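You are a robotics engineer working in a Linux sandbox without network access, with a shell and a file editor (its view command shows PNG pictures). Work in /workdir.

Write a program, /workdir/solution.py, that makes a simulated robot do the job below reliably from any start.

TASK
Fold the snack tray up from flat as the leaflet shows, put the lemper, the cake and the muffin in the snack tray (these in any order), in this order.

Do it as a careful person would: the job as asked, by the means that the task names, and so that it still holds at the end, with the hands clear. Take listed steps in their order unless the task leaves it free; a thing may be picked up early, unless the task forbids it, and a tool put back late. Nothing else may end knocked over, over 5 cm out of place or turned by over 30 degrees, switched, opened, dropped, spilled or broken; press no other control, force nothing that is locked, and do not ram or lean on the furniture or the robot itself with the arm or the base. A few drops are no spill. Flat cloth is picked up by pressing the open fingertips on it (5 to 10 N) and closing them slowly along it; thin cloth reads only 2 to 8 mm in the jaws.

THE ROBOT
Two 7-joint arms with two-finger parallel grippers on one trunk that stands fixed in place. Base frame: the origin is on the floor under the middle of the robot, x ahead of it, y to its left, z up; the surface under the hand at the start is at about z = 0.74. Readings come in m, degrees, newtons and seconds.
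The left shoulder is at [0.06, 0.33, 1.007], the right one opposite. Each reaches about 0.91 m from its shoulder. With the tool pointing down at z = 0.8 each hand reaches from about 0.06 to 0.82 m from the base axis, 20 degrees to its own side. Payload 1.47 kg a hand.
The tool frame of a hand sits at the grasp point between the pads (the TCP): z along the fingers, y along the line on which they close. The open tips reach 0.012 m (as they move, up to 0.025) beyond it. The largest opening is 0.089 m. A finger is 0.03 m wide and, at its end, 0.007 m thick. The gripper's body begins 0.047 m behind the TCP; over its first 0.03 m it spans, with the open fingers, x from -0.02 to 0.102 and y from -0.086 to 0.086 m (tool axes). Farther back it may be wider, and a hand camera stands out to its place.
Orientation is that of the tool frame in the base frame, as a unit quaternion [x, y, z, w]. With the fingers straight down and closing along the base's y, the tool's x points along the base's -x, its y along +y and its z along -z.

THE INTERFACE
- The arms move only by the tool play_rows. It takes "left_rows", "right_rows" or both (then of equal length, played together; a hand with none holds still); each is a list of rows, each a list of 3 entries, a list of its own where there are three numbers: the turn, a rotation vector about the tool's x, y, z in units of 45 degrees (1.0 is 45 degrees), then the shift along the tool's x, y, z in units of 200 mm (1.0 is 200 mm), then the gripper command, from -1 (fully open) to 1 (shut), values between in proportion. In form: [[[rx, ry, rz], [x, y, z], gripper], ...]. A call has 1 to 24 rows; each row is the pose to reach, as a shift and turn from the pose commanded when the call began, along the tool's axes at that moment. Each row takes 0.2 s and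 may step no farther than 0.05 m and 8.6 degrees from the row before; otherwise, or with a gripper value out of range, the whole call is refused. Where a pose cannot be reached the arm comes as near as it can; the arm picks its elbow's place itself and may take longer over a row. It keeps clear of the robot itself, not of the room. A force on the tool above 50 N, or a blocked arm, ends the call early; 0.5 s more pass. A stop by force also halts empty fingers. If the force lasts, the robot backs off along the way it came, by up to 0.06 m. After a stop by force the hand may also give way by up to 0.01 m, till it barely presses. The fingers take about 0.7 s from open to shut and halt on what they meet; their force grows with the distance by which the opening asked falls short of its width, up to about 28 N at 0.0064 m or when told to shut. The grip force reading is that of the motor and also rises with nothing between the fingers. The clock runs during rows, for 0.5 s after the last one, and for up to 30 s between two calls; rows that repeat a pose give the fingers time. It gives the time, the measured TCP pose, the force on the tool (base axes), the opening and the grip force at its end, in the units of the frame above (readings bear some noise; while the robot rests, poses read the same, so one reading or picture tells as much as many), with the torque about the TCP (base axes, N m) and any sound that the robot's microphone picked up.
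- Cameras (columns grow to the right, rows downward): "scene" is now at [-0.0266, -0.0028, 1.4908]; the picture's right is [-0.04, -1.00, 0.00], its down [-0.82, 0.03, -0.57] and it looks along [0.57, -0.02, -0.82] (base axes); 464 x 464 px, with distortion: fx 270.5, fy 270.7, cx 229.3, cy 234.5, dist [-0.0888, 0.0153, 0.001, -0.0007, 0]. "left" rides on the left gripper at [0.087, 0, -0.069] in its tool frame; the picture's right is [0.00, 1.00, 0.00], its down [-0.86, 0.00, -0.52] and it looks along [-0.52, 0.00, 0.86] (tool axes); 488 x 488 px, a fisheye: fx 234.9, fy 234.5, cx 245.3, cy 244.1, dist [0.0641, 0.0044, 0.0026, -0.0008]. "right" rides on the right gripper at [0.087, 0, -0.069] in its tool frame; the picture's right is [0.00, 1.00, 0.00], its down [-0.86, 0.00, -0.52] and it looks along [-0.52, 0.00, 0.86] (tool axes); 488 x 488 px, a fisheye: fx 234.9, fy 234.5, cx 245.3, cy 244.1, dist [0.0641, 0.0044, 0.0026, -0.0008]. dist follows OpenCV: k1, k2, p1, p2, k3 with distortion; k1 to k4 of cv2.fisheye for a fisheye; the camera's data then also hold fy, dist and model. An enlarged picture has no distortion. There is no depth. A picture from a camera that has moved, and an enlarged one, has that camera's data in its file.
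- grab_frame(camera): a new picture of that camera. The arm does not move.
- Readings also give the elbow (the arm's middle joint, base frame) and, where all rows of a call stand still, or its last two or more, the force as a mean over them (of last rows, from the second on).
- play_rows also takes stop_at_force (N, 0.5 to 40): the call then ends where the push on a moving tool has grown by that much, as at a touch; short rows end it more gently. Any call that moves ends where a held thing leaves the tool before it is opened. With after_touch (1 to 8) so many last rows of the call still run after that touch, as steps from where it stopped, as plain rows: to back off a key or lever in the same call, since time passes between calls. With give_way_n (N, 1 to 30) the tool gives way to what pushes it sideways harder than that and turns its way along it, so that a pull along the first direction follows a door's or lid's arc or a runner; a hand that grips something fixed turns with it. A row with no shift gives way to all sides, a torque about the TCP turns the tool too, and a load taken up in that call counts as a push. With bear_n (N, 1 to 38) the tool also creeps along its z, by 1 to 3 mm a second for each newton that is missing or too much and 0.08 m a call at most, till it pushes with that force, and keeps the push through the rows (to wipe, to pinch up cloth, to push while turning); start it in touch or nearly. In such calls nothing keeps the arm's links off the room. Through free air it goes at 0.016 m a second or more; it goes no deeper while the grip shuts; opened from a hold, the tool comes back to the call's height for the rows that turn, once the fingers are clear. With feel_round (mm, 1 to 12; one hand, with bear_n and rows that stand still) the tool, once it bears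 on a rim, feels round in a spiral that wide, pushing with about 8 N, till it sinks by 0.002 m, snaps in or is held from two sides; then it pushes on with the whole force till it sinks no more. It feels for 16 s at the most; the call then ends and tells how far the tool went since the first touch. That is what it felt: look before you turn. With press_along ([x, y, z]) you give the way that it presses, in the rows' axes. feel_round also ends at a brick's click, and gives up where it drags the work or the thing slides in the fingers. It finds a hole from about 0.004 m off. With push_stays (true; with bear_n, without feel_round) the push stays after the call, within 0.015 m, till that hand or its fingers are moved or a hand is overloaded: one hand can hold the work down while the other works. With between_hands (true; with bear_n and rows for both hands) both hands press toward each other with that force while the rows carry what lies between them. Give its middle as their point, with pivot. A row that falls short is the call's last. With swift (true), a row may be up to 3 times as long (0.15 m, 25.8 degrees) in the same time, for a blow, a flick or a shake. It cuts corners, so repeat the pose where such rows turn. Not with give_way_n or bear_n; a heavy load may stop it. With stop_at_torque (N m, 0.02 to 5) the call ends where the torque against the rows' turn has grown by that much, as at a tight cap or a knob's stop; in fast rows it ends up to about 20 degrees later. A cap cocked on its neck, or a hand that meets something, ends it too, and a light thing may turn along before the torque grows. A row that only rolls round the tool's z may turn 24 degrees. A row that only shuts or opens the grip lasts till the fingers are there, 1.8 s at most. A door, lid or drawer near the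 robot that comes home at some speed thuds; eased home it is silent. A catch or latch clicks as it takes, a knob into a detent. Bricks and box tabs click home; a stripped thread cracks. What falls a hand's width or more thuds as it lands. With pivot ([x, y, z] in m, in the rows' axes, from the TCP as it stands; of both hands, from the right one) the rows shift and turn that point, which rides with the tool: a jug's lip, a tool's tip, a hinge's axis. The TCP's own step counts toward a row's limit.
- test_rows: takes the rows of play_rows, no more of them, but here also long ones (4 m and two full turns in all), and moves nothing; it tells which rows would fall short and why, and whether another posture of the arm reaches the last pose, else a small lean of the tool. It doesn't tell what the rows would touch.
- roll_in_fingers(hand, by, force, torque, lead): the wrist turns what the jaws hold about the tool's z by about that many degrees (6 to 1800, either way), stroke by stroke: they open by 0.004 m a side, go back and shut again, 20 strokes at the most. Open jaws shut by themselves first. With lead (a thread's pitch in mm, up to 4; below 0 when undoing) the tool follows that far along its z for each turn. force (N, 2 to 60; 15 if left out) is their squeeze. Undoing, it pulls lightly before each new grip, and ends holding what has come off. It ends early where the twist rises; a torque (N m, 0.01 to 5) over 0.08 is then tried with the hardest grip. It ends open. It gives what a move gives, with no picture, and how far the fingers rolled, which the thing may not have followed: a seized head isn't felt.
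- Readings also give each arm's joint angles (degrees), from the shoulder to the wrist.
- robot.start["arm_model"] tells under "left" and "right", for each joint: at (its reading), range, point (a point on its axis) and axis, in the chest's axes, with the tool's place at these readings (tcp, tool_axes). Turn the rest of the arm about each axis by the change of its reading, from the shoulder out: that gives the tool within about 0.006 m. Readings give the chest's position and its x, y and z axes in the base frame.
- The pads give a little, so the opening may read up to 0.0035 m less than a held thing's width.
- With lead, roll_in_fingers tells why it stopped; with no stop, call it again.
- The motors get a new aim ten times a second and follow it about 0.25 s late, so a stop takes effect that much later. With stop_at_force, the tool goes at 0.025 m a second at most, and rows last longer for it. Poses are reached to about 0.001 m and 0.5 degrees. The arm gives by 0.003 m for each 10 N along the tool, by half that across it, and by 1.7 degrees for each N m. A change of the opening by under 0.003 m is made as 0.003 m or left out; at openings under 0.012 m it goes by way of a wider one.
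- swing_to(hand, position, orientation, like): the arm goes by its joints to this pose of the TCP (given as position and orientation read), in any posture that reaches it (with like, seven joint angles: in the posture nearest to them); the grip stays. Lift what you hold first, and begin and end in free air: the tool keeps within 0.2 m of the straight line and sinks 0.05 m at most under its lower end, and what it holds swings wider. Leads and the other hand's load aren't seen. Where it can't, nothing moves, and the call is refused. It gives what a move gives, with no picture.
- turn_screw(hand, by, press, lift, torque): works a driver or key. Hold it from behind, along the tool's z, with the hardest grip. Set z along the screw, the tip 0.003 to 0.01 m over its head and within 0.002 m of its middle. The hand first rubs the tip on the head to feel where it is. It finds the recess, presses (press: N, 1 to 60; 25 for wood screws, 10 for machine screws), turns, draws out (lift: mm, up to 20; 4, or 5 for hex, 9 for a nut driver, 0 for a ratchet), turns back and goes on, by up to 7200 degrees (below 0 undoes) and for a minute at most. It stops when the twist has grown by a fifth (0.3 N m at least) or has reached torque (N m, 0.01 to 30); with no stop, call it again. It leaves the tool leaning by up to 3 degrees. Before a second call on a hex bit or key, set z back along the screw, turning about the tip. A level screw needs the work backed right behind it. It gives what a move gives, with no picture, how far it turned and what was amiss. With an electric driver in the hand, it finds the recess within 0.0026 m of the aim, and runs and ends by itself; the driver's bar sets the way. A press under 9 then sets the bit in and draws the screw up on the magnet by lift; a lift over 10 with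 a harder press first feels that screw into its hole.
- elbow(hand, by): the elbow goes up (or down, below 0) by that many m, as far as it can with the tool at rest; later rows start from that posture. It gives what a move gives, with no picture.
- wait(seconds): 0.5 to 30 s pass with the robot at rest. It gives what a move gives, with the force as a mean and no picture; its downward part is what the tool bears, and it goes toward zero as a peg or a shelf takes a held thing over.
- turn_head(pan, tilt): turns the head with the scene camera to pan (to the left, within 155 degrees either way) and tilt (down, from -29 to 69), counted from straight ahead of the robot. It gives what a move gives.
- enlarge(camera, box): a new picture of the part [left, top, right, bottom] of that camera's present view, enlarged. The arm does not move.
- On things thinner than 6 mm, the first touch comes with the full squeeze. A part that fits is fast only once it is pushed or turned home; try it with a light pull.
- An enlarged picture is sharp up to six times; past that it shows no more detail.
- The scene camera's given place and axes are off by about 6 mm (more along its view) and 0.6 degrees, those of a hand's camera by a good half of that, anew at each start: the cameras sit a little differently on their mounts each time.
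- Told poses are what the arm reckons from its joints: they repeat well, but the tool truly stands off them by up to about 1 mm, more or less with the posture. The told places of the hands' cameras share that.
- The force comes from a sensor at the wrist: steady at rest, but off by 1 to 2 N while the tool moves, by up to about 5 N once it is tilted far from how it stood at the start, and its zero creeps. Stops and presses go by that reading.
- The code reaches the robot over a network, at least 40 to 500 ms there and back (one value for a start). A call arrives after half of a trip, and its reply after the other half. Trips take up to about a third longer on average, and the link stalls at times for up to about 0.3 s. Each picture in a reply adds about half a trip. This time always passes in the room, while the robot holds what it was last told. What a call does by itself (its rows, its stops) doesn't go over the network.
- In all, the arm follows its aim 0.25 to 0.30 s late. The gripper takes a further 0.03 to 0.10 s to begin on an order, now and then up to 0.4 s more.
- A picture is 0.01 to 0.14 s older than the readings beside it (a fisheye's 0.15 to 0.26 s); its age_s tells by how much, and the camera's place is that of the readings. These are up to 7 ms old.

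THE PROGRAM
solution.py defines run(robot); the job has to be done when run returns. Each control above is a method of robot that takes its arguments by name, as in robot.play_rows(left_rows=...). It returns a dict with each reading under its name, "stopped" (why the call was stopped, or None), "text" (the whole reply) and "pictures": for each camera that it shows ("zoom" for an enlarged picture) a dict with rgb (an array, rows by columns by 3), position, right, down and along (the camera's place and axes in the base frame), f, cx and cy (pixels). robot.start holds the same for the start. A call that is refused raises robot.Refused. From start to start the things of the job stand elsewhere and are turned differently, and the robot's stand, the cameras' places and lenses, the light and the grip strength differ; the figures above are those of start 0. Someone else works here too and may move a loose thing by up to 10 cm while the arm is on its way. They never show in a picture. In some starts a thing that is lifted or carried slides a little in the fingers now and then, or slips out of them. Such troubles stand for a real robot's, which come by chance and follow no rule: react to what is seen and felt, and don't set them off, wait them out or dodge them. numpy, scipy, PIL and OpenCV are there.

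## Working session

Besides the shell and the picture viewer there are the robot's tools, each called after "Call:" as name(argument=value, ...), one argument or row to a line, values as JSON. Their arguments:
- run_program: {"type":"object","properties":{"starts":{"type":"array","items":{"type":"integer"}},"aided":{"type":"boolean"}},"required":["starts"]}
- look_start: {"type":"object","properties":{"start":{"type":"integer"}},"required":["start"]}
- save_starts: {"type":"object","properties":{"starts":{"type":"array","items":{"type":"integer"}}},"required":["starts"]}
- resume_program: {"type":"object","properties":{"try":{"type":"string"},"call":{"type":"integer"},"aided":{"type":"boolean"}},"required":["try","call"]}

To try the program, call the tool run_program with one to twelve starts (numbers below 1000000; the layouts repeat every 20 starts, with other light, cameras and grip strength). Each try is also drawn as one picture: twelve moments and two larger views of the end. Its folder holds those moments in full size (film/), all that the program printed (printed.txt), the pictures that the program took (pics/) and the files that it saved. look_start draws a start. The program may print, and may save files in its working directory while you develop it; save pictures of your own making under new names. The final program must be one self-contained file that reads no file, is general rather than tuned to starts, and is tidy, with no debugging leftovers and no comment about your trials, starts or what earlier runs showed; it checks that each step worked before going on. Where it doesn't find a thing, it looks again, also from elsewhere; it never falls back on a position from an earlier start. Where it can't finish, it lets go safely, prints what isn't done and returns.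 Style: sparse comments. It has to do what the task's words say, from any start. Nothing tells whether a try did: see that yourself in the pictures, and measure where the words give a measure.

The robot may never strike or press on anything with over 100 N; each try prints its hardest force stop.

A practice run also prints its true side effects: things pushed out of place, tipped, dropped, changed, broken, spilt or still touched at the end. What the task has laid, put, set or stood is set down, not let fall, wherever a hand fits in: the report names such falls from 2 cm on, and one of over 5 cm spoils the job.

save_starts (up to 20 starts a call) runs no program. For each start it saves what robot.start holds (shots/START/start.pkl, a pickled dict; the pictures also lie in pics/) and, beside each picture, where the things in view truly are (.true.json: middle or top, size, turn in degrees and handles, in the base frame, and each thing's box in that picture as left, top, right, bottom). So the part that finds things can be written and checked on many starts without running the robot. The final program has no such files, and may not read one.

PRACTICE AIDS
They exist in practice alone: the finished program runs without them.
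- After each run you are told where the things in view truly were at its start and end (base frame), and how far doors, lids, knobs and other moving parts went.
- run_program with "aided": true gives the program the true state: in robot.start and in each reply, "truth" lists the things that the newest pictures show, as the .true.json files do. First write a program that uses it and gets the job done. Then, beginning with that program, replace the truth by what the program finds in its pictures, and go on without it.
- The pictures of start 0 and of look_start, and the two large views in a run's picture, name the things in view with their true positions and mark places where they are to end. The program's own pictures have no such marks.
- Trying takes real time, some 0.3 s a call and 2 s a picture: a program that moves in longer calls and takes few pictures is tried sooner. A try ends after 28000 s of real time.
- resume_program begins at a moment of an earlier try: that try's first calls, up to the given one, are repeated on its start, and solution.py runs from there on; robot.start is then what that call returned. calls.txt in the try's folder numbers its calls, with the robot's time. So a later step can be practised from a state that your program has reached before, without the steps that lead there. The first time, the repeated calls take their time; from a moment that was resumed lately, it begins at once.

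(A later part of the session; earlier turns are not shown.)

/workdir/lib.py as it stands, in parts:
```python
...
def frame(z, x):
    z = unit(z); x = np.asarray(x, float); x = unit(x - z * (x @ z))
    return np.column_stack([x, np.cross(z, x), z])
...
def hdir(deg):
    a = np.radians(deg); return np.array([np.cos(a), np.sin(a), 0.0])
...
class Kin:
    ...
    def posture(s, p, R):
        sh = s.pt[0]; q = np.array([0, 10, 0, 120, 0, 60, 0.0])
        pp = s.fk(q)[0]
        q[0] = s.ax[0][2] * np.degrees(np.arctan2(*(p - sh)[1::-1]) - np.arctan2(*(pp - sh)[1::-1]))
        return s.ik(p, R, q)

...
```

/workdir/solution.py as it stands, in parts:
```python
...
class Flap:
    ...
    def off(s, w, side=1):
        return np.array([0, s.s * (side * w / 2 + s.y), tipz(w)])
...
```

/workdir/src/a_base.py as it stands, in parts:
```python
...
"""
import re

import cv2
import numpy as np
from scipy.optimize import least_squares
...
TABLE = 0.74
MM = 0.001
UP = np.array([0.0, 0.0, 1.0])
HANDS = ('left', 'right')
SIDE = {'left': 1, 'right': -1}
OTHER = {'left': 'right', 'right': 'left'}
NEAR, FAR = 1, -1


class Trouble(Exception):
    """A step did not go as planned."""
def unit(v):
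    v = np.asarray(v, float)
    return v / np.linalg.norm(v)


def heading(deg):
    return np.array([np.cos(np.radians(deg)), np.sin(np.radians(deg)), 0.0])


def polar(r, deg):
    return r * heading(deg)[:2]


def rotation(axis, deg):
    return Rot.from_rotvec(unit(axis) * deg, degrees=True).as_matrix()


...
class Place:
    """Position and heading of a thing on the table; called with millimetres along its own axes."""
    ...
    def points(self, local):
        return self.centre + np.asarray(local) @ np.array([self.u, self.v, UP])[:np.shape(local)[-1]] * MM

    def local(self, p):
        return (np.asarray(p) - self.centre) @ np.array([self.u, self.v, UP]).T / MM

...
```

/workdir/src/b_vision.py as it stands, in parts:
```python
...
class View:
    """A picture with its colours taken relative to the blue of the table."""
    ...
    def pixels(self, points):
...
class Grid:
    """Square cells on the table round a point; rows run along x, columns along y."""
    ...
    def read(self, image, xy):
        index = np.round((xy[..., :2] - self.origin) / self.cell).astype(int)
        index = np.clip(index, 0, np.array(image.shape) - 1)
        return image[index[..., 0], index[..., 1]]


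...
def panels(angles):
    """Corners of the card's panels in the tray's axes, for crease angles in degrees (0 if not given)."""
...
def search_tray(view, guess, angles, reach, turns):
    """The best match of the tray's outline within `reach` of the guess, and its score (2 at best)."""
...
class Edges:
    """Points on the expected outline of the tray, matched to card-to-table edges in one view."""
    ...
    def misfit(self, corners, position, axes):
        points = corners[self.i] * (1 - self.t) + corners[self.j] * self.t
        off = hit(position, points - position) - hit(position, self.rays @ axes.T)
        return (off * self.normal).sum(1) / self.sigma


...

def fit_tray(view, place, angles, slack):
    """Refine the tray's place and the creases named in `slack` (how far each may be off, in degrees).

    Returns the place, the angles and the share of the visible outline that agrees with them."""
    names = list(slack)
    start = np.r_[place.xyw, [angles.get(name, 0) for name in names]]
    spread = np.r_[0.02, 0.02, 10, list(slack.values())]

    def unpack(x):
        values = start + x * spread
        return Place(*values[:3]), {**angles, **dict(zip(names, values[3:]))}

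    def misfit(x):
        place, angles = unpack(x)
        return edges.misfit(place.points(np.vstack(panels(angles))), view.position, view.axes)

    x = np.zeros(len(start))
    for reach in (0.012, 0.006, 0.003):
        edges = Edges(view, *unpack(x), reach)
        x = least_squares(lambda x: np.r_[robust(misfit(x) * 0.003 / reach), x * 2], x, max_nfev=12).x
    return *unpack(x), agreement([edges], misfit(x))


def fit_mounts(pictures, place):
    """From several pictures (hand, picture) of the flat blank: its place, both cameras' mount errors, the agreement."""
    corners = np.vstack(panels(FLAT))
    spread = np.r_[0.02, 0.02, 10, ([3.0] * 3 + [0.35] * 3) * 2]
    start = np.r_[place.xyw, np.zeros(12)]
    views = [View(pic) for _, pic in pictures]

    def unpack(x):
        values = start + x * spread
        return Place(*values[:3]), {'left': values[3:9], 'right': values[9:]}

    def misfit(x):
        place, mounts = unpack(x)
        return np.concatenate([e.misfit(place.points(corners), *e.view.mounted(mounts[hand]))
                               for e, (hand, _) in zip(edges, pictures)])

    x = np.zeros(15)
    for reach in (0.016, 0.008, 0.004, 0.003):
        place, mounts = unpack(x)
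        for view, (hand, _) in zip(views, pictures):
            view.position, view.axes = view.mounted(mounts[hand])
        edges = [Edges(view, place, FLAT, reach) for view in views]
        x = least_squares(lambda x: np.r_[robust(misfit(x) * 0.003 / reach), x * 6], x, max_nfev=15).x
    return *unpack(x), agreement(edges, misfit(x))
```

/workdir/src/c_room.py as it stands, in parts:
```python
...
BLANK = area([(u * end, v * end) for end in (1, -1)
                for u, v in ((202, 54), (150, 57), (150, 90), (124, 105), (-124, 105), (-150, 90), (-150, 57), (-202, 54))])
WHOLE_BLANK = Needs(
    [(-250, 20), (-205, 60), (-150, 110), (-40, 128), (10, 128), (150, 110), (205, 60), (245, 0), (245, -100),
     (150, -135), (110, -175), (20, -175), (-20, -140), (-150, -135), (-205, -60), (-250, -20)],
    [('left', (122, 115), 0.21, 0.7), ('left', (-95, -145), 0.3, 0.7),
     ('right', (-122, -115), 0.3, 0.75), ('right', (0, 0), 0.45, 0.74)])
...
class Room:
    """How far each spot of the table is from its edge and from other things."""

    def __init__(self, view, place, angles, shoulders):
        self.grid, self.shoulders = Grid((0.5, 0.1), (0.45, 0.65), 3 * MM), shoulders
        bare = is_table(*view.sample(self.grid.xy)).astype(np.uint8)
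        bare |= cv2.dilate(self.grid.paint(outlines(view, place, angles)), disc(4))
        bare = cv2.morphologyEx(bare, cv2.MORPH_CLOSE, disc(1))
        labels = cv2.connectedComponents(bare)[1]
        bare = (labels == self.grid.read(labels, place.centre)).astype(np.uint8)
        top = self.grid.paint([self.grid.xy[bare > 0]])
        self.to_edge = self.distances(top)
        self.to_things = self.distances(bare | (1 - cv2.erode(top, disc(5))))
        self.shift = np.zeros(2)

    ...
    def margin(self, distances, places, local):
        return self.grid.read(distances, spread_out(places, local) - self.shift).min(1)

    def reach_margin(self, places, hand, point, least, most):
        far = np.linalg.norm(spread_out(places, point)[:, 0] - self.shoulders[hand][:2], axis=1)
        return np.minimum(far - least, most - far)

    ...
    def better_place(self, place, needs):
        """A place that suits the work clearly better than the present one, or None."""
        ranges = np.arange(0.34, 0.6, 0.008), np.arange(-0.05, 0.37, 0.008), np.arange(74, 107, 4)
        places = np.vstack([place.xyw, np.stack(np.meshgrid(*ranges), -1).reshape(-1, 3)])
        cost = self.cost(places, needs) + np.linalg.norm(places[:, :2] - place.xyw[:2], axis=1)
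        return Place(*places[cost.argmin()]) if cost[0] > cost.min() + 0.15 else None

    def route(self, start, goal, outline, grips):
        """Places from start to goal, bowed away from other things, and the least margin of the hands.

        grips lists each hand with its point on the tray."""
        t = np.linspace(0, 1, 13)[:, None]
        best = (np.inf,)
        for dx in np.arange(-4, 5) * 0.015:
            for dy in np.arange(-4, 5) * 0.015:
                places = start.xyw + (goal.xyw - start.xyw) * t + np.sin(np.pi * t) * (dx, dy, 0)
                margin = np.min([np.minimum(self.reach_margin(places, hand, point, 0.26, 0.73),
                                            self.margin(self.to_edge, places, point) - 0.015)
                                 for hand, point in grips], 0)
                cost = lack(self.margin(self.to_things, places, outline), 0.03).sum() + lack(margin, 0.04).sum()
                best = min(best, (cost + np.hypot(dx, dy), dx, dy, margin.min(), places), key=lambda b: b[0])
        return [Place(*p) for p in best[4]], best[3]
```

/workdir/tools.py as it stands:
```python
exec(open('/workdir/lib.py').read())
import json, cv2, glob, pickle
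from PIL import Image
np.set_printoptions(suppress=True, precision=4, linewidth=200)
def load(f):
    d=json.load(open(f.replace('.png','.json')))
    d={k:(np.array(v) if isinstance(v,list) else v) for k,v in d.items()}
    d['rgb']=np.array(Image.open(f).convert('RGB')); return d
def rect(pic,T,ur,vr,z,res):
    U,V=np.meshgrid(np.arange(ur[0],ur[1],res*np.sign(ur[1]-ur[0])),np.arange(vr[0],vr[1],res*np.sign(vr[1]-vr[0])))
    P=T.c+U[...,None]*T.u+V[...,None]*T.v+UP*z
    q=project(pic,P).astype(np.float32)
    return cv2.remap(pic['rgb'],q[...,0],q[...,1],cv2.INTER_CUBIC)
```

```bash
cd /workdir && python3 - <<'E'
import re
s=open('src/a_base.py').read()
s=s.replace("import re\n\nimport cv2","import re\nfrom collections import namedtuple\n\nimport cv2")
s=s.replace('''def polar(r, deg):''','''def bearing(v):
    return np.degrees(np.arctan2(v[1], v[0]))


def wrapped(deg):
    return (deg + 180) % 360 - 180


def polar(r, deg):''')
s=s.replace("NEAR, FAR = 1, -1\n","SHOULDER = {hand: np.array([0.06, 0.33 * SIDE[hand], 1.007]) for hand in HANDS}\nNEAR, FAR = 1, -1\n")
open('src/a_base.py','w').write(s)
s=open('src/c_room.py').read()
s=s.replace("def __init__(self, view, place, angles, shoulders):","def __init__(self, view, place, angles):")
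s=s.replace("self.grid, self.shoulders = Grid((0.5, 0.1), (0.45, 0.65), 3 * MM), shoulders","self.grid = Grid((0.5, 0.1), (0.45, 0.65), 3 * MM)")
s=s.replace("self.shoulders[hand][:2]","SHOULDER[hand][:2]")
open('src/c_room.py','w').write(s)
s=open('src/b_vision.py').read()
s=s.replace("def fit_tray(view, place, angles, slack):","def fit_tray(views, place, angles, slack):")
s=s.replace("""        return edges.misfit(place.points(np.vstack(panels(angles))), view.position, view.axes)
""","""        corners = place.points(np.vstack(panels(angles)))
        return np.concatenate([e.misfit(corners, e.view.position, e.view.axes) for e in edges])
""")
s=s.replace("        edges = Edges(view, *unpack(x), reach)\n","        edges = [Edges(view, *unpack(x), reach) for view in views]\n")
s=s.replace("return *unpack(x), agreement([edges], misfit(x))","return *unpack(x), agreement(edges, misfit(x))")
open('src/b_vision.py','w').write(s)
E
cat > src/d_arms.py <<'E'
# ---------------------------------------------------------------- arms

Pose = namedtuple('Pose', 'p R width')
WIDEST = 0.089
CLEAR = TABLE + 0.11


def tip_reach(width):
    """How far the fingertips stand beyond the TCP at an opening."""
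    return np.sqrt(0.055**2 - (0.491 * width - 0.0083)**2) - 0.0301


def upright(camera):
    """Fingers down, with the hand camera on the given side."""
    return np.column_stack([camera, np.cross(-UP, camera), -UP])


def leaning(R, toward, deg):
    return rotation(np.cross(UP, toward), deg) @ R


def at_tip(tip, R, width=0.0):
    return Pose(tip - R[:, 2] * tip_reach(width), R, width)


def shifted(pose, by):
    return pose._replace(p=pose.p + by)


def raised(pose, height):
    return shifted(pose, UP * max(height - pose.p[2], 0))


def within_reach(hand, tip, R):
    """R, leaned so that the wrist keeps a distance from the shoulder at which the arm moves freely."""
    away = (tip - R[:, 2] * 0.29 - SHOULDER[hand]) * (1, 1, 0)
    far = np.linalg.norm(away)
    return leaning(R, away, np.clip((np.clip(far, 0.3, 0.68) - far) / 0.005, -18, 18))


def twist(hand, pose):
    """How far the hand camera is turned from the side away from the shoulder."""
    return wrapped(bearing(pose.R[:, 0]) - bearing(pose.p - pose.R[:, 2] * 0.29 - SHOULDER[hand]))


def twisted(hand, p, deg, width):
    return Pose(p, upright(heading(bearing(p - SHOULDER[hand]) + deg)), width)


def steps(start, poses, step=0.04):
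    """Rows on straight lines from the start through the poses."""
    out = []
    for a, b in zip([start, *poses], poses):
        turn = Rot.from_matrix(a.R.T @ b.R).as_rotvec()
        n = int(max(np.linalg.norm(b.p - a.p) / step, np.degrees(np.linalg.norm(turn)) / 7.5) - 1e-6) + 1
        out += [Pose(a.p + (b.p - a.p) * k / n, a.R @ Rot.from_rotvec(turn * k / n).as_matrix(), b.width)
                for k in range(1, n + 1)]
    return out


def row(start, pose):
    turn = Rot.from_matrix(start.R.T @ pose.R).as_rotvec(degrees=True) / 45
    shift = start.R.T @ (pose.p - start.p) / 0.2
    return [turn.tolist(), shift.tolist(), float(np.clip(1 - 2 * pose.width / WIDEST, -1, 1))]


class Arms:
    """Both arms, with the pose that each was last told to take."""

    def __init__(self, robot):
        self.robot, self.reading = robot, robot.start
        self.aim = {hand: self.pose(hand) for hand in HANDS}
        self.middle, self.clicks, self.loaded = 0.15, 0, False

    def call(self, name, **arguments):
        try:
            reply = getattr(self.robot, name)(**arguments)
        except self.robot.Refused as refusal:
            raise Trouble(f'{name} was refused: {refusal}')
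        if 'left_position' in reply:
            self.reading = reply
        self.clicks += str(reply.get('heard')).count('click')
        return reply

    def picture(self, camera):
        return self.call('grab_frame', camera=camera)['pictures'][camera]

    def pose(self, hand):
        position, orientation, width = (self.reading[f'{hand}_{name}'] for name in ('position', 'orientation', 'gripper_width'))
        return Pose(np.array(position), Rot.from_quat(orientation).as_matrix(), width)

    def tip(self, hand):
        pose = self.pose(hand)
        return pose.p + pose.R[:, 2] * tip_reach(pose.width)

    def force(self, hand):
        return np.array(self.reading[f'{hand}_force'])

    def sync(self, hand):
        self.aim[hand] = self.pose(hand)._replace(width=self.aim[hand].width)

    def play(self, plan, **options):
        """Play a list of rows for each hand in the plan. True if a touch ended it."""
        count = max(map(len, plan.values()))
        plan = {hand: poses + poses[-1:] * (count - len(poses)) for hand, poses in plan.items()}
        for first in range(0, count, 24):
            part = {hand: poses[first:first + 24] for hand, poses in plan.items()}
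            reply = self.call('play_rows', **options,
                              **{f'{hand}_rows': [row(self.aim[hand], p) for p in part[hand]] for hand in part})
            stop = reply['stopped'] or ''
            for hand, poses in part.items():
                short = f'{hand} hand out of reach' in reply['text']
                self.aim[hand] = poses[-1]
                if stop or short or 'bear_n' in options:
                    self.sync(hand)
                if short and not stop and np.linalg.norm(self.aim[hand].p - poses[-1].p) > 0.006:
                    raise Trouble(f'the {hand} arm fell short')
            if 'as was asked' in stop:
                return True
            if 'left the tool' in stop and not self.loaded:
                rest = first + int(re.search(r'row (\d+)', stop)[1])
                return rest < count and self.play(
                    {hand: steps(self.aim[hand], poses[rest:]) for hand, poses in plan.items()}, **options)
            if stop:
                raise Trouble(stop)
        return False

    def move(self, hand, *poses, step=0.04, **options):
        return self.play({hand: steps(self.aim[hand], poses, step)}, **options)

    def grip(self, hand, width, rows=2):
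        self.play({hand: [self.aim[hand]._replace(width=width)] * rows})

    def bear(self, hand, poses, force, along=-UP):
        """Play rows while pushing with a force, which stays on afterwards."""
        self.play({hand: poses}, bear_n=force, press_along=(self.aim[hand].R.T @ along).tolist(), push_stays=True)

    def lower(self, hand, pose, force=3):
        """Come down to a pose, gently at the end. True if something was touched on the way."""
        near = shifted(pose, UP * 0.014)
        rows = steps(self.aim[hand], [near], 0.005) if self.aim[hand].p[2] > near.p[2] else [self.aim[hand]]
        return self.play({hand: rows + steps(rows[-1], [pose], 0.0025)}, stop_at_force=force)

    def land(self, hand, pose):
        """Come down till the fingers touch what is expected at that pose."""
        if not self.lower(hand, shifted(pose, -UP * 0.006)) or self.aim[hand].p[2] > pose.p[2] + 0.005:
            raise Trouble(f'the {hand} hand did not land where it should')

    def rise(self, hand, height=CLEAR):
        if self.aim[hand].p[2] < height - 0.02:
            self.move(hand, shifted(self.aim[hand], UP * 0.015), step=0.005)
            self.sync(hand)
            self.move(hand, raised(self.aim[hand], height))

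    def swing(self, hand, pose):
        """Go by the joints, and end with the elbow straight up."""
        joints = [-SIDE[hand] * bearing(pose.p - SHOULDER[hand]), 10, 0, 125, 0, 45, SIDE[hand] * twist(hand, pose)]
        reply = self.call('swing_to', hand=hand, position=pose.p.tolist(),
                          orientation=Rot.from_matrix(pose.R).as_quat().tolist(), like=[float(j) for j in joints])
        self.sync(hand)
        if reply['stopped']:
            raise Trouble(reply['stopped'])

    def aside(self, hand):
        """Withdraw to the hand's own side of the tray."""
        spot = np.array([0.38, self.middle + SIDE[hand] * 0.27, TABLE + 0.17])
        if np.linalg.norm(self.aim[hand].p - spot) > 0.03:
            self.rise(hand)
            aim = self.aim[hand]
            self.move(hand, twisted(hand, spot, np.clip(twist(hand, aim), -150, 150), aim.width))

    def turn_for(self, hand, pose):
        """Where the wrist has far to turn for a pose, turn it aside, clear of the other hand."""
        if abs(twist(hand, pose) - twist(hand, self.aim[hand])) > 50:
            self.aside(hand)
            self.swing(hand, twisted(hand, self.aim[hand].p, np.clip(twist(hand, pose), -150, 150), 0))

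    def travel(self, hand, pose, height=CLEAR):
        """Go to a pose over the top of what is on the table."""
        self.turn_for(hand, pose)
        self.rise(hand, height)
        rows = steps(self.aim[hand], [raised(pose, height)])
        left = rows[-1].p[2] - pose.p[2]
        while left > 1e-4:
            left = max(left - np.clip(left * 0.4, 0.006, 0.03), 0)
            rows.append(shifted(pose, UP * left))
        self.play({hand: rows})
E
cat > src/e_tray.py <<'E'
# ---------------------------------------------------------------- finding and shifting the tray

def slack_of(angles):
    """The folded creases, each with how far its angle may be off."""
    return {crease: 4.0 if angle > 80 else 12.0 for crease, angle in angles.items() if angle}


class Tray:
    """What is known of the tray: its place, the angles of its creases and the room round it."""

    def __init__(self, arms):
        self.arms, self.angles, self.room = arms, {}, None
        self.place = Place(0.5, 0.15, 90)
        self.mounts = {camera: np.zeros(6) for camera in (*HANDS, 'scene')}

    def view(self, camera):
        self.arms.call('wait', seconds=0.5)
        return View(self.arms.picture(camera), self.mounts[camera])

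    def settle(self, place):
        self.place, self.arms.middle = place, place.centre[1]

    def survey(self):
        """With the hands out of the way, find the tray and the free table in the head's picture."""
        arms = self.arms
        for hand in HANDS:
            spot = np.array([0.36, 0.52 * SIDE[hand], 1.02])
            if arms.aim[hand].p[2] < 0.95:
                arms.aside(hand)
                arms.move(hand, twisted(hand, spot, twist(hand, arms.aim[hand]), arms.aim[hand].width))
            arms.swing(hand, twisted(hand, spot, -60 * SIDE[hand], 0))
        for pan, tilt in ((0, 55), (20, 55), (-20, 55), (0, 45), (0, 65)):
            arms.call('turn_head', pan=pan, tilt=tilt)
            view = self.view('scene')
            place, score = search_tray(view, Place(0.5, 0.15, 90), self.angles, (0.25, 0.35), range(-90, 90, 5))
            place, _, agreement = fit_tray([view], place, self.angles, {})
            if score > 1.0 and agreement > 0.5:
                self.room = Room(view, place, self.angles)
                return self.settle(place)
        raise Trouble('the tray was not found')

    def measure(self, *hands):
        """Refine the place from the hands' pictures. Returns how far it changed."""
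        views, before = [self.view(hand) for hand in hands], self.place
        place, angles, agreement = fit_tray(views, before, self.angles, slack_of(self.angles))
        if agreement < 0.7:
            guess = search_tray(views[0], before, self.angles, 0.13, range(-40, 41, 4))[0]
            other = fit_tray(views, guess, self.angles, slack_of(self.angles))
            place, angles, agreement = max((place, angles, agreement), other, key=lambda fit: fit[2])
        if agreement < 0.45:
            raise Trouble('the tray does not look as it should')
        self.settle(place)
        self.seen = angles
        return place.gap(before)

    def hover(self, hand, u, v, camera, height=130, width=0.0):
        point = self.place(u, v, height)
        return Pose(point, within_reach(hand, point, upright(camera)), width)

    def look(self, hand, u, v, camera, width=0.0):
        self.arms.travel(hand, self.hover(hand, u, v, camera, width=width))
        return self.measure(hand)

    def calibrate(self):
        """Learn how the hand cameras sit from views of the flat blank from several sides."""
        arms, place, pictures = self.arms, self.place, []
        for hand in HANDS:
            arms.aside(hand)
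        for hand, cameras in (('right', (place.u, -place.v, -place.u)), ('left', (-place.u, -place.v, place.u))):
            for camera, height in zip(cameras, (150, 190, 130)):
                pose = shifted(self.hover(hand, 30 * SIDE[hand], 0, camera, height), -camera * 0.02)
                arms.move(hand, pose)
                pictures.append((hand, self.view(hand).pic))
            arms.aside(hand)
        place, mounts, agreement = fit_mounts(pictures, place)
        if agreement < 0.7:
            raise Trouble('the views of the blank do not agree')
        self.mounts.update(mounts)
        self.settle(place)


def notch_pose(place, hand, side, gap, height):
    """A hand's fingers in the notch between an ear and the end flap of the flat blank."""
    tip = place(SIDE[hand] * (163 + gap), side * (70 + gap), height)
    return at_tip(tip, upright(-place.u * SIDE[hand]), 0.014)


def shift_blank(tray):
    """Slide the flat blank to a place with room for folding, caged by both hands in opposite notches."""
    arms, room, seen = tray.arms, tray.room, tray.place
    if room.better_place(seen, WHOLE_BLANK) is None:
        return
    goal = room.better_place(seen, WHOLE_BLANK)

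    def plan(side):
        grips = [(hand, (SIDE[hand] * 175, SIDE[hand] * side * 82)) for hand in HANDS]
        return room.route(tray.place, goal, BLANK, grips)

    side = max((1, -1), key=lambda side: plan(side)[1])

    def both(place, gap, height):
        return {hand: notch_pose(place, hand, SIDE[hand] * side, gap, height) for hand in HANDS}

    arms.play({hand: steps(arms.aim[hand], [pose]) for hand, pose in both(seen, 12, 90).items()})
    if tray.measure(*HANDS) > 0.035:
        raise Trouble('the blank was moved')
    room.shift = (tray.place.centre - seen.centre)[:2]
    goal = Place(*goal.xyw + (*room.shift, 0))
    for hand, pose in both(tray.place, 12, 0).items():
        arms.move(hand, shifted(pose, UP * 0.04), shifted(pose, UP * 0.012), step=0.02)
        arms.land(hand, pose)
    floor = {hand: (arms.tip(hand)[2] - TABLE) / MM for hand in HANDS}
    way = [(tray.place, 1)] + [(place, 1) for place in plan(side)[0]] + [(goal, 8)]
    rows = {hand: steps(arms.aim[hand], [notch_pose(place, hand, SIDE[hand] * side, gap, floor[hand])
                                         for place, gap in way], 0.006) for hand in HANDS}
    arms.play(rows, bear_n=3)
    arms.play({hand: steps(arms.aim[hand], [raised(arms.aim[hand], CLEAR)]) for hand in HANDS})
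    tray.settle(goal)
    tray.measure(*HANDS)
E
cat > src/z_dev.py <<'E'


# ---- development hooks (not part of the program)
import time as _time
from PIL import Image as _Image
np.set_printoptions(suppress=True, precision=4, linewidth=200)
_log = open('trace.txt', 'w')
_T = {}
_n = [0]
def _note(reply):
    tr = reply.get('truth')
    if tr:
        for t in (tr['things'] if isinstance(tr, dict) else tr): _T[t['name']] = t
def _true_place():
    T = _T['snack tray']; yaw = T['yaw']
    if np.sin(np.radians(yaw)) < 0: yaw += 180
    return Place(*T['centre'][:2], yaw % 360)
def _true_angles():
    if 'snack tray' not in _T: return {}
    flip = np.sin(np.radians(_T['snack tray']['yaw'])) < 0
    s = -1 if flip else 1; out = {}
    g = lambda n: _T.get('snack tray ' + n, {}).get('now', 0)
    for side, n in ((s, 'back'), (-s, 'front')):
        out['wall', side] = g(n + ' wall')
        for end, e in ((s, 'right'), (-s, 'left')): out['ear', end, side] = g(f'{e} {n} ear')
    for end, e in ((s, 'right'), (-s, 'left')):
        out['outer', end], out['top', end], out['inner', end] = g(e + ' outer wall'), g(e + ' wall top'), g(e + ' inner wall')
    return out
def _fmt(a):
    f = lambda *ks: '/'.join(f'{a.get(k, 0):.0f}' for k in ks)
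    return (f"W {f(('wall', 1), ('wall', -1))} L {f(('ear', 1, 1), ('ear', 1, -1))} {f(('outer', 1), ('top', 1), ('inner', 1))}"
            f" R {f(('ear', -1, 1), ('ear', -1, -1))} {f(('outer', -1), ('top', -1), ('inner', -1))}")
def _state():
    if 'snack tray' not in _T: return ''
    return f"{_true_place().xyw} tilt {_T['snack tray']['tilt']} {_fmt(_true_angles())}"
def log(*a):
    print(*a, file=_log, flush=True)
_call = Arms.call
def _traced(self, name, **kw):
    import sys
    f = sys._getframe(1); chain = []
    while f and f.f_code.co_name != 'run' and len(chain) < 12:
        if f.f_code.co_name not in ('play', 'move', 'attempt', 'picture', '_measure', '<listcomp>', '<lambda>'): chain.append(f.f_code.co_name)
        f = f.f_back
    if not _T: _note(self.robot.start)
    try: r = _call(self, name, **kw)
    except Trouble as e:
        log('REFUSED', name, chain, e); raise
    _note(r); _n[0] += 1
    if name in ('wait', 'grab_frame'): return r
    hands = [h for h in HANDS if h + '_rows' in kw or kw.get('hand') == h]
    R = self.reading; s = f"#{_n[0]} {R['time_s']} {'.'.join(chain[::-1])}"
    for h in hands:
        tip = self.tip(h); loc = _true_place().local(tip) if 'snack tray' in _T else (tip - (0, 0, TABLE)) * 1000
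        s += f" {h[0].upper()} {np.round(loc, 1)} w{R[h + '_gripper_width'] * 1000:.1f} g{R[h + '_grip_force']} F{R[h + '_force']} q{np.round(R[h + '_joint angles']).astype(int).tolist()}"
    s += ' | ' + _state()
    if r.get('heard'): s += ' HEARD ' + str(r['heard'])
    if r['stopped']: s += ' STOP ' + r['stopped'][11:75]
    s += ''.join(' SHORT ' + l[50:170] for l in r['text'].split('\n') if 'out of reach' in l)
    log(s); return r
Arms.call = _traced
def _draw(view, place, angles):
    im = view.pic['rgb'].copy()
    for c in panels(angles):
        n = len(c) // 2; P = place.points((c[:n] + c[n:]) / 2)
        P = np.vstack([np.linspace(P[i], P[(i + 1) % n], 8) for i in range(n)])
        q = view.pixels(P); q = q[q[:, 0] > -90]
        if len(q): cv2.polylines(im, [np.round(q * 16).astype(np.int32)], False, (255, 0, 0), 1, cv2.LINE_AA, 4)
    return im
def _err(place):
    if 'snack tray' not in _T: return str(place.xyw)
    t = _true_place(); return f"err {np.round(t.local(place.centre)[:2], 1)} {place.yaw - t.yaw:.1f}"
_fit = fit_tray
def fit_tray(views, place, angles, slack):
    out = _fit(views, place, angles, slack)
    log(f"  FIT @{_n[0]} {_err(out[0])} agree {out[2]:.2f} moved {out[0].gap(place) * 1000:.1f} seen {_fmt(out[1])} | {_state()}")
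    _Image.fromarray(np.hstack([_draw(v, out[0], out[1]) for v in views])).save(f'fit_{_n[0]:03d}.jpg')
    return out
_fitm = fit_mounts
def fit_mounts(pictures, place):
    out = _fitm(pictures, place); log(f"  MOUNTS {_err(out[0])} {out[0].xyw} agree {out[2]:.2f}", {k: v.round(2).tolist() for k, v in out[1].items()}); return out
E
cat > build.sh <<'E'
#!/bin/bash
# usage: build.sh [dev [extra.py]]
cd /workdir
python3 - "$@" <<'P'
import sys,glob
parts=[open(f).read().strip('\n') for f in sorted(glob.glob('src/[a-y]_*.py'))]
s='\n\n\n'.join(parts)+'\n'
if len(sys.argv)>1: s+=open('src/z_dev.py').read()
for f in sys.argv[2:]: s+='\n'+open(f).read()
open('solution.py','w').write(s); compile(s,'solution.py','exec')
P
E
chmod +x build.sh
cat > e.py <<'E'
def run(robot):
    arms=Arms(robot); tray=Tray(arms)
    try:
        tray.survey(); shift_blank(tray); tray.calibrate()
    except Trouble as e: print('TROUBLE',e)
E
./build.sh dev e.py
```

```text
(no output)
```

Call:
run_program(
  starts=[9],
  aided=true,
)

```text
start 9: the program ran to its end; ended at 14 s after 6 calls; force stops 0; side effects: none; picture: runs/042_start9/film.png
truly, at the start (base frame, m): snack tray middle [0.575, 0.287, 0.741], turned 132.0 degrees; lemper middle [0.534, -0.196, 0.766], turned 146.0 degrees; snack tray inside top [0.572, 0.285, 0.743], turned 132.0 degrees; cake middle [0.468, -0.154, 0.765], turned 61.0 degrees; muffin middle [0.402, -0.113, 0.767], turned 58.0 degrees; snack tray right back ear middle [0.436, 0.323, 0.741], turned to -0.0 degrees (shut 90.0, open 0.0); snack tray back wall middle [0.515, 0.233, 0.741], turned to -0.0 degrees (shut 90.0, open 0.0); cake board middle [0.468, -0.154, 0.744], turned 58.0 degrees; snack tray right outer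 wall middle [0.493, 0.378, 0.741], turned to 0.0 degrees (shut 90.0, open 0.0); snack tray right wall top middle [0.475, 0.399, 0.741], turned to -0.0 degrees (shut 90.0, open 0.0); snack tray right inner wall middle [0.457, 0.419, 0.741], turned to -0.0 degrees (shut 90.0, open 0.0); snack tray left back ear middle [0.597, 0.146, 0.741], turned to 0.0 degrees (shut 90.0, open 0.0); snack tray right front ear middle [0.554, 0.429, 0.741], turned to 0.0 degrees (shut 90.0, open 0.0); snack tray front wall middle [0.635, 0.342, 0.741], turned to -0.0 degrees (shut 90.0, open 0.0); snack tray left outer wall middle [0.657, 0.197, 0.741], turned to 0.0 degrees (shut 90.0, open 0.0); snack tray left wall top middle [0.676, 0.176, 0.741], turned to -0.0 degrees (shut 90.0, open 0.0)
truly, at the end (base frame, m): snack tray middle [0.575, 0.287, 0.741], turned 132.0 degrees; lemper middle [0.534, -0.196, 0.766], turned 146.0 degrees; snack tray inside top [0.572, 0.285, 0.743], turned 132.0 degrees; cake middle [0.468, -0.154, 0.765], turned 61.0 degrees; muffin middle [0.402, -0.113, 0.767], turned 58.0 degrees; snack tray right front ear middle [0.554, 0.429, 0.741], turned to 0.0 degrees (shut 90.0, open 0.0); snack tray left back ear middle [0.597, 0.146, 0.741], turned to 0.0 degrees (shut 90.0, open 0.0); snack tray left inner wall middle [0.694, 0.156, 0.741], turned to -0.0 degrees (shut 90.0, open 0.0); snack tray left wall top middle [0.676, 0.176, 0.741], turned to -0.0 degrees (shut 90.0, open 0.0); snack tray right inner wall middle [0.457, 0.419, 0.741], turned to -0.0 degrees (shut 90.0, open 0.0); snack tray right wall top middle [0.475, 0.399, 0.741], turned to -0.0 degrees (shut 90.0, open 0.0); snack tray left outer wall middle [0.657, 0.197, 0.741], turned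 to 0.0 degrees (shut 90.0, open 0.0); snack tray right outer wall middle [0.493, 0.378, 0.741], turned to 0.0 degrees (shut 90.0, open 0.0); snack tray front wall middle [0.635, 0.342, 0.741], turned to -0.0 degrees (shut 90.0, open 0.0); snack tray left front ear middle [0.714, 0.252, 0.741], turned to -0.0 degrees (shut 90.0, open 0.0); snack tray back wall middle [0.515, 0.233, 0.741], turned to -0.0 degrees (shut 90.0, open 0.0)
truly, parts that move: snack tray right back ear turns from 90 (shut) to 0 (open) degrees: -0 at the start, -0 to -0 on the way, -0 at the end; snack tray back wall turns from 90 (shut) to 0 (open) degrees: -0 at the start, -0 to -0 on the way, -0 at the end; snack tray right outer wall turns from 90 (shut) to 0 (open) degrees: 0 at the start, 0 to 0 on the way, 0 at the end; snack tray right wall top turns from 90 (shut) to 0 (open) degrees: -0 at the start, -0 to -0 on the way, -0 at the end; snack tray right inner wall turns from 90 (shut) to 0 (open) degrees: -0 at the start, -0 to -0 on the way, -0 at the end; snack tray left back ear turns from 90 (shut) to 0 (open) degrees: 0 at the start, 0 to 0 on the way, 0 at the end; snack tray right front ear turns from 90 (shut) to 0 (open) degrees: 0 at the start, 0 to 0 on the way, 0 at the end; snack tray front wall turns from 90 (shut) to 0 (open) degrees: -0 at the start, -0 to -0 on the way, -0 at the end
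TROUBLE the right arm fell short
```

```bash
cd /workdir && ls runs/042_start9; cat runs/042_start9/trace.txt | cut -c1-420
```

```text
calls.txt
film
film.png
fit_005.jpg
pics
printed.txt
solution.py
trace.txt
#1 2.8 survey.swing L [317.    3.9 267.9] w88.8 g0.1 F[0.0, 0.4, -0.4] q[-31, -24, -2, 131, 0, 72, -59] | [  0.575   0.287 132.   ] tilt 0 W -0/-0 L -0/0 0/-0/-0 R 0/0 0/-0/0
#2 5.5 survey.swing R [-456.   700.1  267.8] w88.8 g0.1 F[0.0, 0.0, 0.1] q[-31, -24, -2, 132, -1, 72, -59] | [  0.575   0.287 132.   ] tilt 0 W -0/-0 L -0/0 0/-0/-0 R 0/0 0/-0/0
#3 6.9 survey | [  0.575   0.287 132.   ] tilt 0 W -0/-0 L -0/0 0/-0/-0 R 0/0 0/-0/0
  FIT @5 err [ -3.2 -18.3] -0.6 agree 0.72 moved 9.1 seen W 0/0 L 0/0 0/0/0 R 0/0 0/0/0 | [  0.575   0.287 132.   ] tilt 0 W -0/-0 L -0/0 0/-0/-0 R 0/0 0/-0/0
#6 14.0 shift_blank L [ 171.6 -102.2   89.2] w13.6 g0.0 F[0.2, 0.0, 0.2] q[-22, 14, 4, 119, -2, 47, -65] R [-183.7   82.    94.7] w13.6 g0.0 F[0.3, -0.3, -0.3] q[32, 72, 24, 22, -23, 88, -88] | [  0.575   0.287 132.   ] tilt 0 W -0/-0 L -0/0 0/-0/-0 R 0/-0 0/-0/-0 SHORT arm can: row 18 (row 18: the arm is stretched; short by 0.019 m and 3.0 degrees)
```

```bash
cd /workdir && cat > t.py <<'E'
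exec(open('tools.py').read())
st=pickle.load(open('shots/9/start.pkl','rb'))
K=Kin(st,'right'); print(K.pt[:4], K.tcp)
for z in (0.764,0.80,0.85,0.9):
    for r in np.arange(0.69,0.76,0.005):
        p=np.array([0.06,-0.33,z])+hdir(40)*r
        q,e=K.posture(p,frame(-UP,hdir(100)))
        if e>0.001 or q[3]<30: print(z,round(r-0.005,3),q.round(),round(e,4)); break
E
python3 t.py
```

```text
[[ 0.0599 -0.33    1.0069]
 [ 0.0599 -0.33    1.0069]
 [ 0.0066 -0.3859  1.2895]
 [ 0.0466 -0.3548  1.3032]] [ 0.3806 -0.0903  1.0804]
0.764 0.72 [ 40.  79.  -0.  23.   0.  78. -60.] 0.0002
0.8 0.72 [ 40.  76.  -0.  23.   0.  81. -60.] 0.0012
0.85 0.715 [ 40.  72.  -0.  23.   0.  85. -60.] 0.0012
0.9 0.705 [ 40.  67.  -0.  23.   0.  90. -60.] 0.0004
```

```bash
cd /workdir && python3 - <<'E'
s=open('src/c_room.py').read()
s=s.replace("self.reach_margin(places, hand, point, 0.26, 0.73)","self.reach_margin(places, hand, point, 0.26, 0.71)")
open('src/c_room.py','w').write(s)
s=open('src/e_tray.py').read()
s=s[:s.index("def notch_pose")]+'''def notch_pose(place, hand, side, gap, height):
    """A hand's fingers in the notch between an ear and the end flap of the flat blank."""
    tip = place(SIDE[hand] * (163 + gap), SIDE[hand] * side * (70 + gap), height)
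    R = upright(-place.u * SIDE[hand])
    return at_tip(tip, within_reach(hand, tip, R) if height > 60 else R, 0.014)


def cage_route(tray, goal):
    """The diagonal of the blank that the hands reach best, the route, and the hands' margin."""
    def route(side):
        grips = [(hand, (SIDE[hand] * 175, SIDE[hand] * side * 82)) for hand in HANDS]
        return side, *tray.room.route(tray.place, goal, BLANK, grips)

    return max(route(1), route(-1), key=lambda plan: plan[2])


def drag_blank(tray, goal):
    """Draw the blank toward the goal under the left hand's fingertips."""
    arms, place = tray.arms, tray.place
    pose = at_tip(place(0, 0, CARD), upright(-place.u), 0.06)
    arms.travel('left', shifted(pose, UP * 0.014))
    arms.land('left', pose)
    way = goal.centre - place.centre
    end = shifted(arms.aim['left'], unit(way) * min(np.linalg.norm(way), 0.07))
    arms.bear('left', [arms.aim['left']] * 3 + steps(arms.aim['left'], [end], 0.01), 6)
    tray.settle(Place(*(place.centre + (end.p - pose.p) * 0.7)[:2], place.yaw))
    tray.look('left', 0, 0, -place.u)


def shift_blank(tray):
    """Slide the flat blank to a place with room for folding, caged by both hands in opposite notches."""
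    arms = tray.arms
    goal = tray.room.better_place(tray.place, WHOLE_BLANK)
    if goal is None:
        return
    for _ in range(2):
        if cage_route(tray, goal)[2] < 0:
            drag_blank(tray, goal)
    side = cage_route(tray, goal)[0]
    for hand in HANDS:
        arms.travel(hand, notch_pose(tray.place, hand, side, 12, 90))
    if tray.measure(*HANDS) > 0.02:
        raise Trouble('the blank was moved')
    for hand in HANDS:
        arms.move(hand, notch_pose(tray.place, hand, side, 12, 40), notch_pose(tray.place, hand, side, 12, 14), step=0.02)
        arms.land(hand, notch_pose(tray.place, hand, side, 12, 0))
    way = [(place, 1) for place in cage_route(tray, goal)[1]] + [(goal, 8)]
    arms.play({hand: steps(arms.aim[hand], [notch_pose(place, hand, side, gap, (arms.tip(hand)[2] - TABLE) / MM)
                                            for place, gap in way], 0.006) for hand in HANDS}, bear_n=3)
    arms.play({hand: steps(arms.aim[hand], [notch_pose(goal, hand, side, 8, 90)]) for hand in HANDS})
    tray.settle(goal)
    tray.measure(*HANDS)
'''
s=s.replace('''                self.room = Room(view, place, self.angles)
                return self.settle(place)
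        raise Trouble('the tray was not found')
''','''                break
        else:
            raise Trouble('the tray was not found')
        self.room = Room(view, place, self.angles)
        self.settle(place)
        if self.look('left', 0, 0, -place.u) > 0.04:
            raise Trouble('the tray was moved')
        self.room.shift = (self.place.centre - place.centre)[:2]
''')
open('src/e_tray.py','w').write(s)
E
./build.sh dev e.py
```

```text
(no output)
```

Call:
run_program(
  starts=[9],
  aided=true,
)

```text
start 9: the program ran to its end; ended at 100 s after 55 calls; force stops 0; side effects: none; picture: runs/043_start9/film.png
truly, at the start (base frame, m): snack tray middle [0.575, 0.287, 0.741], turned 132.0 degrees; lemper middle [0.534, -0.196, 0.766], turned 146.0 degrees; snack tray inside top [0.572, 0.285, 0.743], turned 132.0 degrees; cake middle [0.468, -0.154, 0.765], turned 61.0 degrees; muffin middle [0.402, -0.113, 0.767], turned 58.0 degrees; snack tray right back ear middle [0.436, 0.323, 0.741], turned to -0.0 degrees (shut 90.0, open 0.0); snack tray back wall middle [0.515, 0.233, 0.741], turned to -0.0 degrees (shut 90.0, open 0.0); cake board middle [0.468, -0.154, 0.744], turned 58.0 degrees; snack tray right outer wall middle [0.493, 0.378, 0.741], turned to 0.0 degrees (shut 90.0, open 0.0); snack tray right wall top middle [0.475, 0.399, 0.741], turned to -0.0 degrees (shut 90.0, open 0.0); snack tray right inner wall middle [0.457, 0.419, 0.741], turned to -0.0 degrees (shut 90.0, open 0.0); snack tray left back ear middle [0.597, 0.146, 0.741], turned to 0.0 degrees (shut 90.0, open 0.0); snack tray right front ear middle [0.554, 0.429, 0.741], turned to 0.0 degrees (shut 90.0, open 0.0); snack tray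 front wall middle [0.635, 0.342, 0.741], turned to -0.0 degrees (shut 90.0, open 0.0); snack tray left outer wall middle [0.657, 0.197, 0.741], turned to 0.0 degrees (shut 90.0, open 0.0); snack tray left wall top middle [0.676, 0.176, 0.741], turned to -0.0 degrees (shut 90.0, open 0.0)
truly, at the end (base frame, m): snack tray middle [0.495, 0.184, 0.742], turned 86.0 degrees; lemper middle [0.534, -0.196, 0.766], turned 146.0 degrees; snack tray inside top [0.491, 0.184, 0.743], turned 86.0 degrees; cake middle [0.468, -0.154, 0.765], turned 61.0 degrees; muffin middle [0.402, -0.113, 0.767], turned 58.0 degrees; cake board middle [0.468, -0.154, 0.744], turned 58.0 degrees; snack tray left inner wall middle [0.483, 0.008, 0.741], turned to 0.0 degrees (shut 90.0, open 0.0); snack tray right back ear middle [0.424, 0.309, 0.742], turned to 0.0 degrees (shut 90.0, open 0.0); snack tray right inner wall middle [0.507, 0.36, 0.742], turned to 0.0 degrees (shut 90.0, open 0.0); snack tray left back ear middle [0.408, 0.07, 0.742], turned to 0.8 degrees (shut 90.0, open 0.0); snack tray left wall top middle [0.485, 0.035, 0.742], turned to -0.0 degrees (shut 90.0, open 0.0); snack tray right wall top middle [0.505, 0.334, 0.741], turned to 0.0 degrees (shut 90.0, open 0.0); snack tray left outer wall middle [0.487, 0.062, 0.742], turned to 0.0 degrees (shut 90.0, open 0.0); snack tray right outer wall middle [0.503, 0.306, 0.742], turned to -0.0 degrees (shut 90.0, open 0.0); snack tray left front ear middle [0.566, 0.06, 0.742], turned to 0.0 degrees (shut 90.0, open 0.0); snack tray right front ear middle [0.582, 0.298, 0.742], turned to 0.0 degrees (shut 90.0, open 0.0)
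truly, parts that move: snack tray right back ear turns from 90 (shut) to 0 (open) degrees: -0 at the start, -0 to -0 on the way, 0 at the end; snack tray back wall turns from 90 (shut) to 0 (open) degrees: -0 at the start, -0 to 0.2 on the way, 0.2 at the end; snack tray right outer wall turns from 90 (shut) to 0 (open) degrees: 0 at the start, 0 to 0 on the way, -0 at the end; snack tray right wall top turns from 90 (shut) to 0 (open) degrees: -0 at the start, -0 to -0 on the way, 0 at the end; snack tray right inner wall turns from 90 (shut) to 0 (open) degrees: -0 at the start, -0 to -0 on the way, 0 at the end; snack tray left back ear turns from 90 (shut) to 0 (open) degrees: 0 at the start, 0 to 2.5 on the way, 0.8 at the end; snack tray right front ear turns from 90 (shut) to 0 (open) degrees: 0 at the start, 0 to 0.1 on the way, 0 at the end; snack tray front wall turns from 90 (shut) to 0 (open) degrees: -0 at the start, -0 to -0 on the way, -0 at the end
```

```bash
cd /workdir && cat runs/043_start9/trace.txt | sed 's/ tilt 0 W.*R [-0/]* [-0/]*//' | cut -c1-330
```

```text
#1 2.8 survey.swing L [317.    3.8 267.9] w88.8 g0.1 F[0.0, 0.5, -0.3] q[-31, -24, -1, 131, -1, 72, -60] | [  0.575   0.287 132.   ]
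#2 5.5 survey.swing R [-455.8  699.8  268.3] w88.8 g0.0 F[-0.1, 0.1, 0.2] q[-31, -24, -1, 132, 0, 72, -60] | [  0.575   0.287 132.   ]
#3 6.9 survey | [  0.575   0.287 132.   ]
  FIT @5 err [ -3.1 -18.3] -0.7 agree 0.71 moved 9.1 seen W 0/0 L 0/0 0/0/0 R 0/0 0/0/0 | [  0.575   0.287 132.   ]
#6 12.2 survey.look.travel L [ -2.6 -18.8 107.4] w0.0 g22.6 F[0.0, -0.1, -0.2] q[-12, 18, 16, 111, -6, 52, -40] | [  0.575   0.287 132.   ]
  FIT @8 err [-3.9 -0.5] -0.1 agree 0.93 moved 18.8 seen W 0/0 L 0/0 0/0/0 R 0/0 0/0/0 | [  0.575   0.287 132.   ]
#9 17.2 shift_blank.drag_blank.travel L [-3.8 -1.  17.7] w60.0 g0.1 F[-0.2, 0.1, 0.1] q[-9, 26, 14, 117, -10, 38, -36] | [  0.575   0.287 132.   ]
#10 19.5 shift_blank.drag_blank.land.lower L [-4.1 -0.9  3.1] w60.0 g0.0 F[-0.2, 0.2, 0.4] q[-9, 28, 14, 117, -11, 36, -35] | [  0.575   0.287 132.   ] STOP row 8 (left hand): the force on the tool changed by as much as w
#11 22.3 shift_blank.drag_blank.bear L [-6.2 30.5  3.1] w60.7 g1.6 F[1.1, 1.8, 7.1] q[-4, 23, 15, 125, -12, 32, -28] | [  0.554   0.257 133.   ]
#12 23.7 shift_blank.drag_blank.look.travel.rise L [-5.6 31.4 14. ] w60.0 g0.1 F[-0.3, 0.3, -0.1] q[-4, 22, 16, 125, -10, 34, -29] | [  0.553   0.256 133.   ]
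#13 24.9 shift_blank.drag_blank.look.travel.rise L [-5.1 31.3 89.5] w60.0 g0.0 F[-0.2, 0.2, 0.2] q[-6, 12, 18, 123, -5, 45, -32] | [  0.553   0.256 133.   ]
#14 25.9 shift_blank.drag_blank.look.travel L [ -3.2  10.  106.3] w0.0 g21.4 F[0.6, 0.2, -0.2] q[-7, 12, 18, 119, -5, 49, -35] | [  0.553   0.256 133.   ]
  FIT @16 err [-4.1 -0.6] -0.6 agree 0.82 moved 12.2 seen W 0/0 L 0/0 0/0/0 R 0/0 0/0/0 | [  0.553   0.256 133.   ]
#17 29.6 shift_blank.travel L [169.3 -84.3  89.5] w14.0 g0.1 F[0.0, -0.3, -0.1] q[-21, 6, 8, 130, -1, 44, -61] | [  0.553   0.256 133.   ]
#18 34.5 shift_blank.travel R [-177.8   84.2   90.7] w13.6 g0.1 F[-0.2, 0.1, 0.0] q[21, 52, 26, 62, -22, 70, -87] | [  0.553   0.256 133.   ]
  FIT @22 err [-1.   0.5] -0.3 agree 0.84 moved 3.5 seen W 0/0 L 0/0 0/0/0 R 0/0 0/0/0 | [  0.553   0.256 133.   ]
#23 39.9 shift_blank L [173.5 -83.1  14. ] w14.0 g0.0 F[0.0, -0.1, -0.1] q[-21, 15, 6, 133, -3, 32, -59] | [  0.553   0.256 133.   ]
#24 42.1 shift_blank.land.lower L [173.3 -83.1   0.1] w14.0 g0.0 F[0.0, -0.4, 0.0] q[-21, 17, 6, 133, -4, 30, -59] | [  0.553   0.256 133.   ] STOP row 8 (left hand): the force on the tool changed by as much as w
#25 44.7 shift_blank R [-174.6   84.3   14.2] w13.6 g0.1 F[0.1, -0.1, 0.1] q[21, 58, 25, 64, -24, 62, -86] | [  0.553   0.256 133.   ]
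#26 46.9 shift_blank.land.lower R [-174.    84.     0.2] w13.6 g0.1 F[-0.3, -0.5, 0.9] q[22, 59, 25, 64, -24, 61, -86] | [  0.553   0.256 133.   ] STOP row 7 (right hand): the force on the tool changed by as much as 
#27 52.5 shift_blank L [163.1 -70.    0.5] w14.0 g0.5 F[1.2, 11.0, 3.8] q[-18, 26, 13, 120, -11, 35, -81] R [-160.5   58.5    0. ] w14.5 g0.3 F[0.3, -8.7, 5.3] q[20, 38, 22, 101, -20, 45, -55] | [  0.529   0.202 102.   ] tilt 0 W 0/0 L 0/0 -0/0/0 R 2/0 0/-0/0
#28 56.8 shift_blank L [172.5 -70.1   0.2] w14.0 g0.0 F[-0.2, 0.9, 4.2] q[-18, 28, 16, 117, -12, 36, -85] R [-164.3   61.7    3. ] w13.6 g0.4 F[1.3, 0.7, 3.1] q[23, 26, 22, 121, -16, 35, -35] | [ 0.495  0.185 86.   ] tilt 0 W 0/0 L 0/0 -0/0/0 R 1/0 0/-0/0
#29 58.3 shift_blank L [182.9 -69.9  88.9] w14.0 g0.0 F[-0.6, 0.1, -0.3] q[-20, 18, 18, 115, -7, 49, -89] R [-170.6   61.6   88. ] w13.6 g0.0 F[0.1, -0.3, 0.0] q[20, 16, 26, 119, -9, 47, -39] | [ 0.495  0.184 86.   ] tilt 0 W 0/0 L 0/0 -0/0/0 R 1/0 0/-0/0
  FIT @33 err [-1.9  1.5] -0.3 agree 0.76 moved 16.0 seen W 0/0 L 0/0 0/0/0 R 0/0 0/0/0 | [ 0.495  0.184 86.   ] tilt 0 W 0/0 L 0/0 -0/0/0 R 1/0 0/-0/0
#34 63.9 calibrate.aside L [260.7 135.3 143.4] w14.0 g0.1 F[-0.6, -0.5, -0.4] q[-30, -21, 8, 148, 4, 53, -97] | [ 0.495  0.184 86.   ] tilt 0 W 0/-0 L 0/0 -0/0/0 R 1/0 0/-0/0
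#35 65.6 calibrate.aside R [-280.2   96.3  143. ] w13.6 g0.0 F[0.1, -0.2, 0.1] q[14, -10, 23, 137, 5, 52, -50] | [ 0.495  0.184 86.   ] tilt 0 W 0/-0 L 0/0 -0/0/0 R 1/0 0/-0/0
#36 68.6 calibrate R [-52.1   0.4 124.4] w0.0 g22.5 F[0.1, 0.0, -0.3] q[30, 38, 24, 79, -16, 66, -29] | [ 0.495  0.184 86.   ] tilt 0 W 0/-0 L 0/0 -0/0/0 R 1/0 0/-0/0
#39 74.3 calibrate R [-32.8  20.7 162.7] w0.0 g22.7 F[0.1, -0.4, 0.2] q[43, 35, 9, 75, -5, 70, 57] | [ 0.495  0.184 86.   ] tilt 0 W 0/-0 L 0/0 -0/0/0 R 1/0 0/-0/0
#42 79.2 calibrate R [-12.6   0.4 102.6] w0.0 g22.4 F[0.1, -0.1, -0.1] q[53, 45, -7, 69, 5, 67, 141] | [ 0.495  0.184 86.   ] tilt 0 W 0/-0 L 0/0 -0/0/0 R 1/0 0/-0/0
#45 83.2 calibrate.aside R [-279.9   96.8  143.3] w0.0 g22.7 F[-0.2, -0.2, 0.2] q[50, -9, -13, 137, -3, 52, 146] | [ 0.495  0.184 86.   ] tilt 0 W 0/-0 L 0/0 -0/0/0 R 1/0 0/-0/0
#46 85.5 calibrate L [ 48.9   1.5 125.4] w0.0 g23.0 F[-0.1, -0.3, -0.3] q[-13, 2, 26, 128, -1, 50, -81] | [ 0.495  0.184 86.   ] tilt 0 W 0/-0 L 0/0 -0/0/0 R 1/0 0/-0/0
#49 90.3 calibrate L [ 29.1  22.  164.9] w0.0 g22.0 F[-0.5, -0.6, -0.1] q[-12, -5, 27, 129, 3, 56, 9] | [ 0.495  0.184 86.   ] tilt 0 W 0/-0 L 0/0 -0/0/0 R 1/0 0/-0/0
#52 95.2 calibrate L [  9.2   1.7 105. ] w0.0 g22.7 F[-0.4, 0.0, -0.2] q[-9, 5, 27, 129, -3, 47, 105] | [ 0.495  0.184 86.   ] tilt 0 W 0/-0 L 0/0 -0/0/0 R 1/0 0/-0/0
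#55 100.1 calibrate.aside L [260.6 132.7 144.3] w0.0 g22.8 F[-0.3, -0.5, -0.8] q[-33, -21, 11, 147, 5, 53, 99] | [ 0.495  0.184 86.   ] tilt 0 W 0/-0 L 0/0 -0/0/0 R 1/0 0/-0/0
  MOUNTS err [0.1 0.7] -0.2 [ 0.4943  0.1841 85.7664] agree 0.97 {'left': [-0.1, 1.56, 4.04, -0.11, -0.05, 0.08], 'right': [1.06, -1.27, 1.39, 0.03, -0.11, 0.22]}
```

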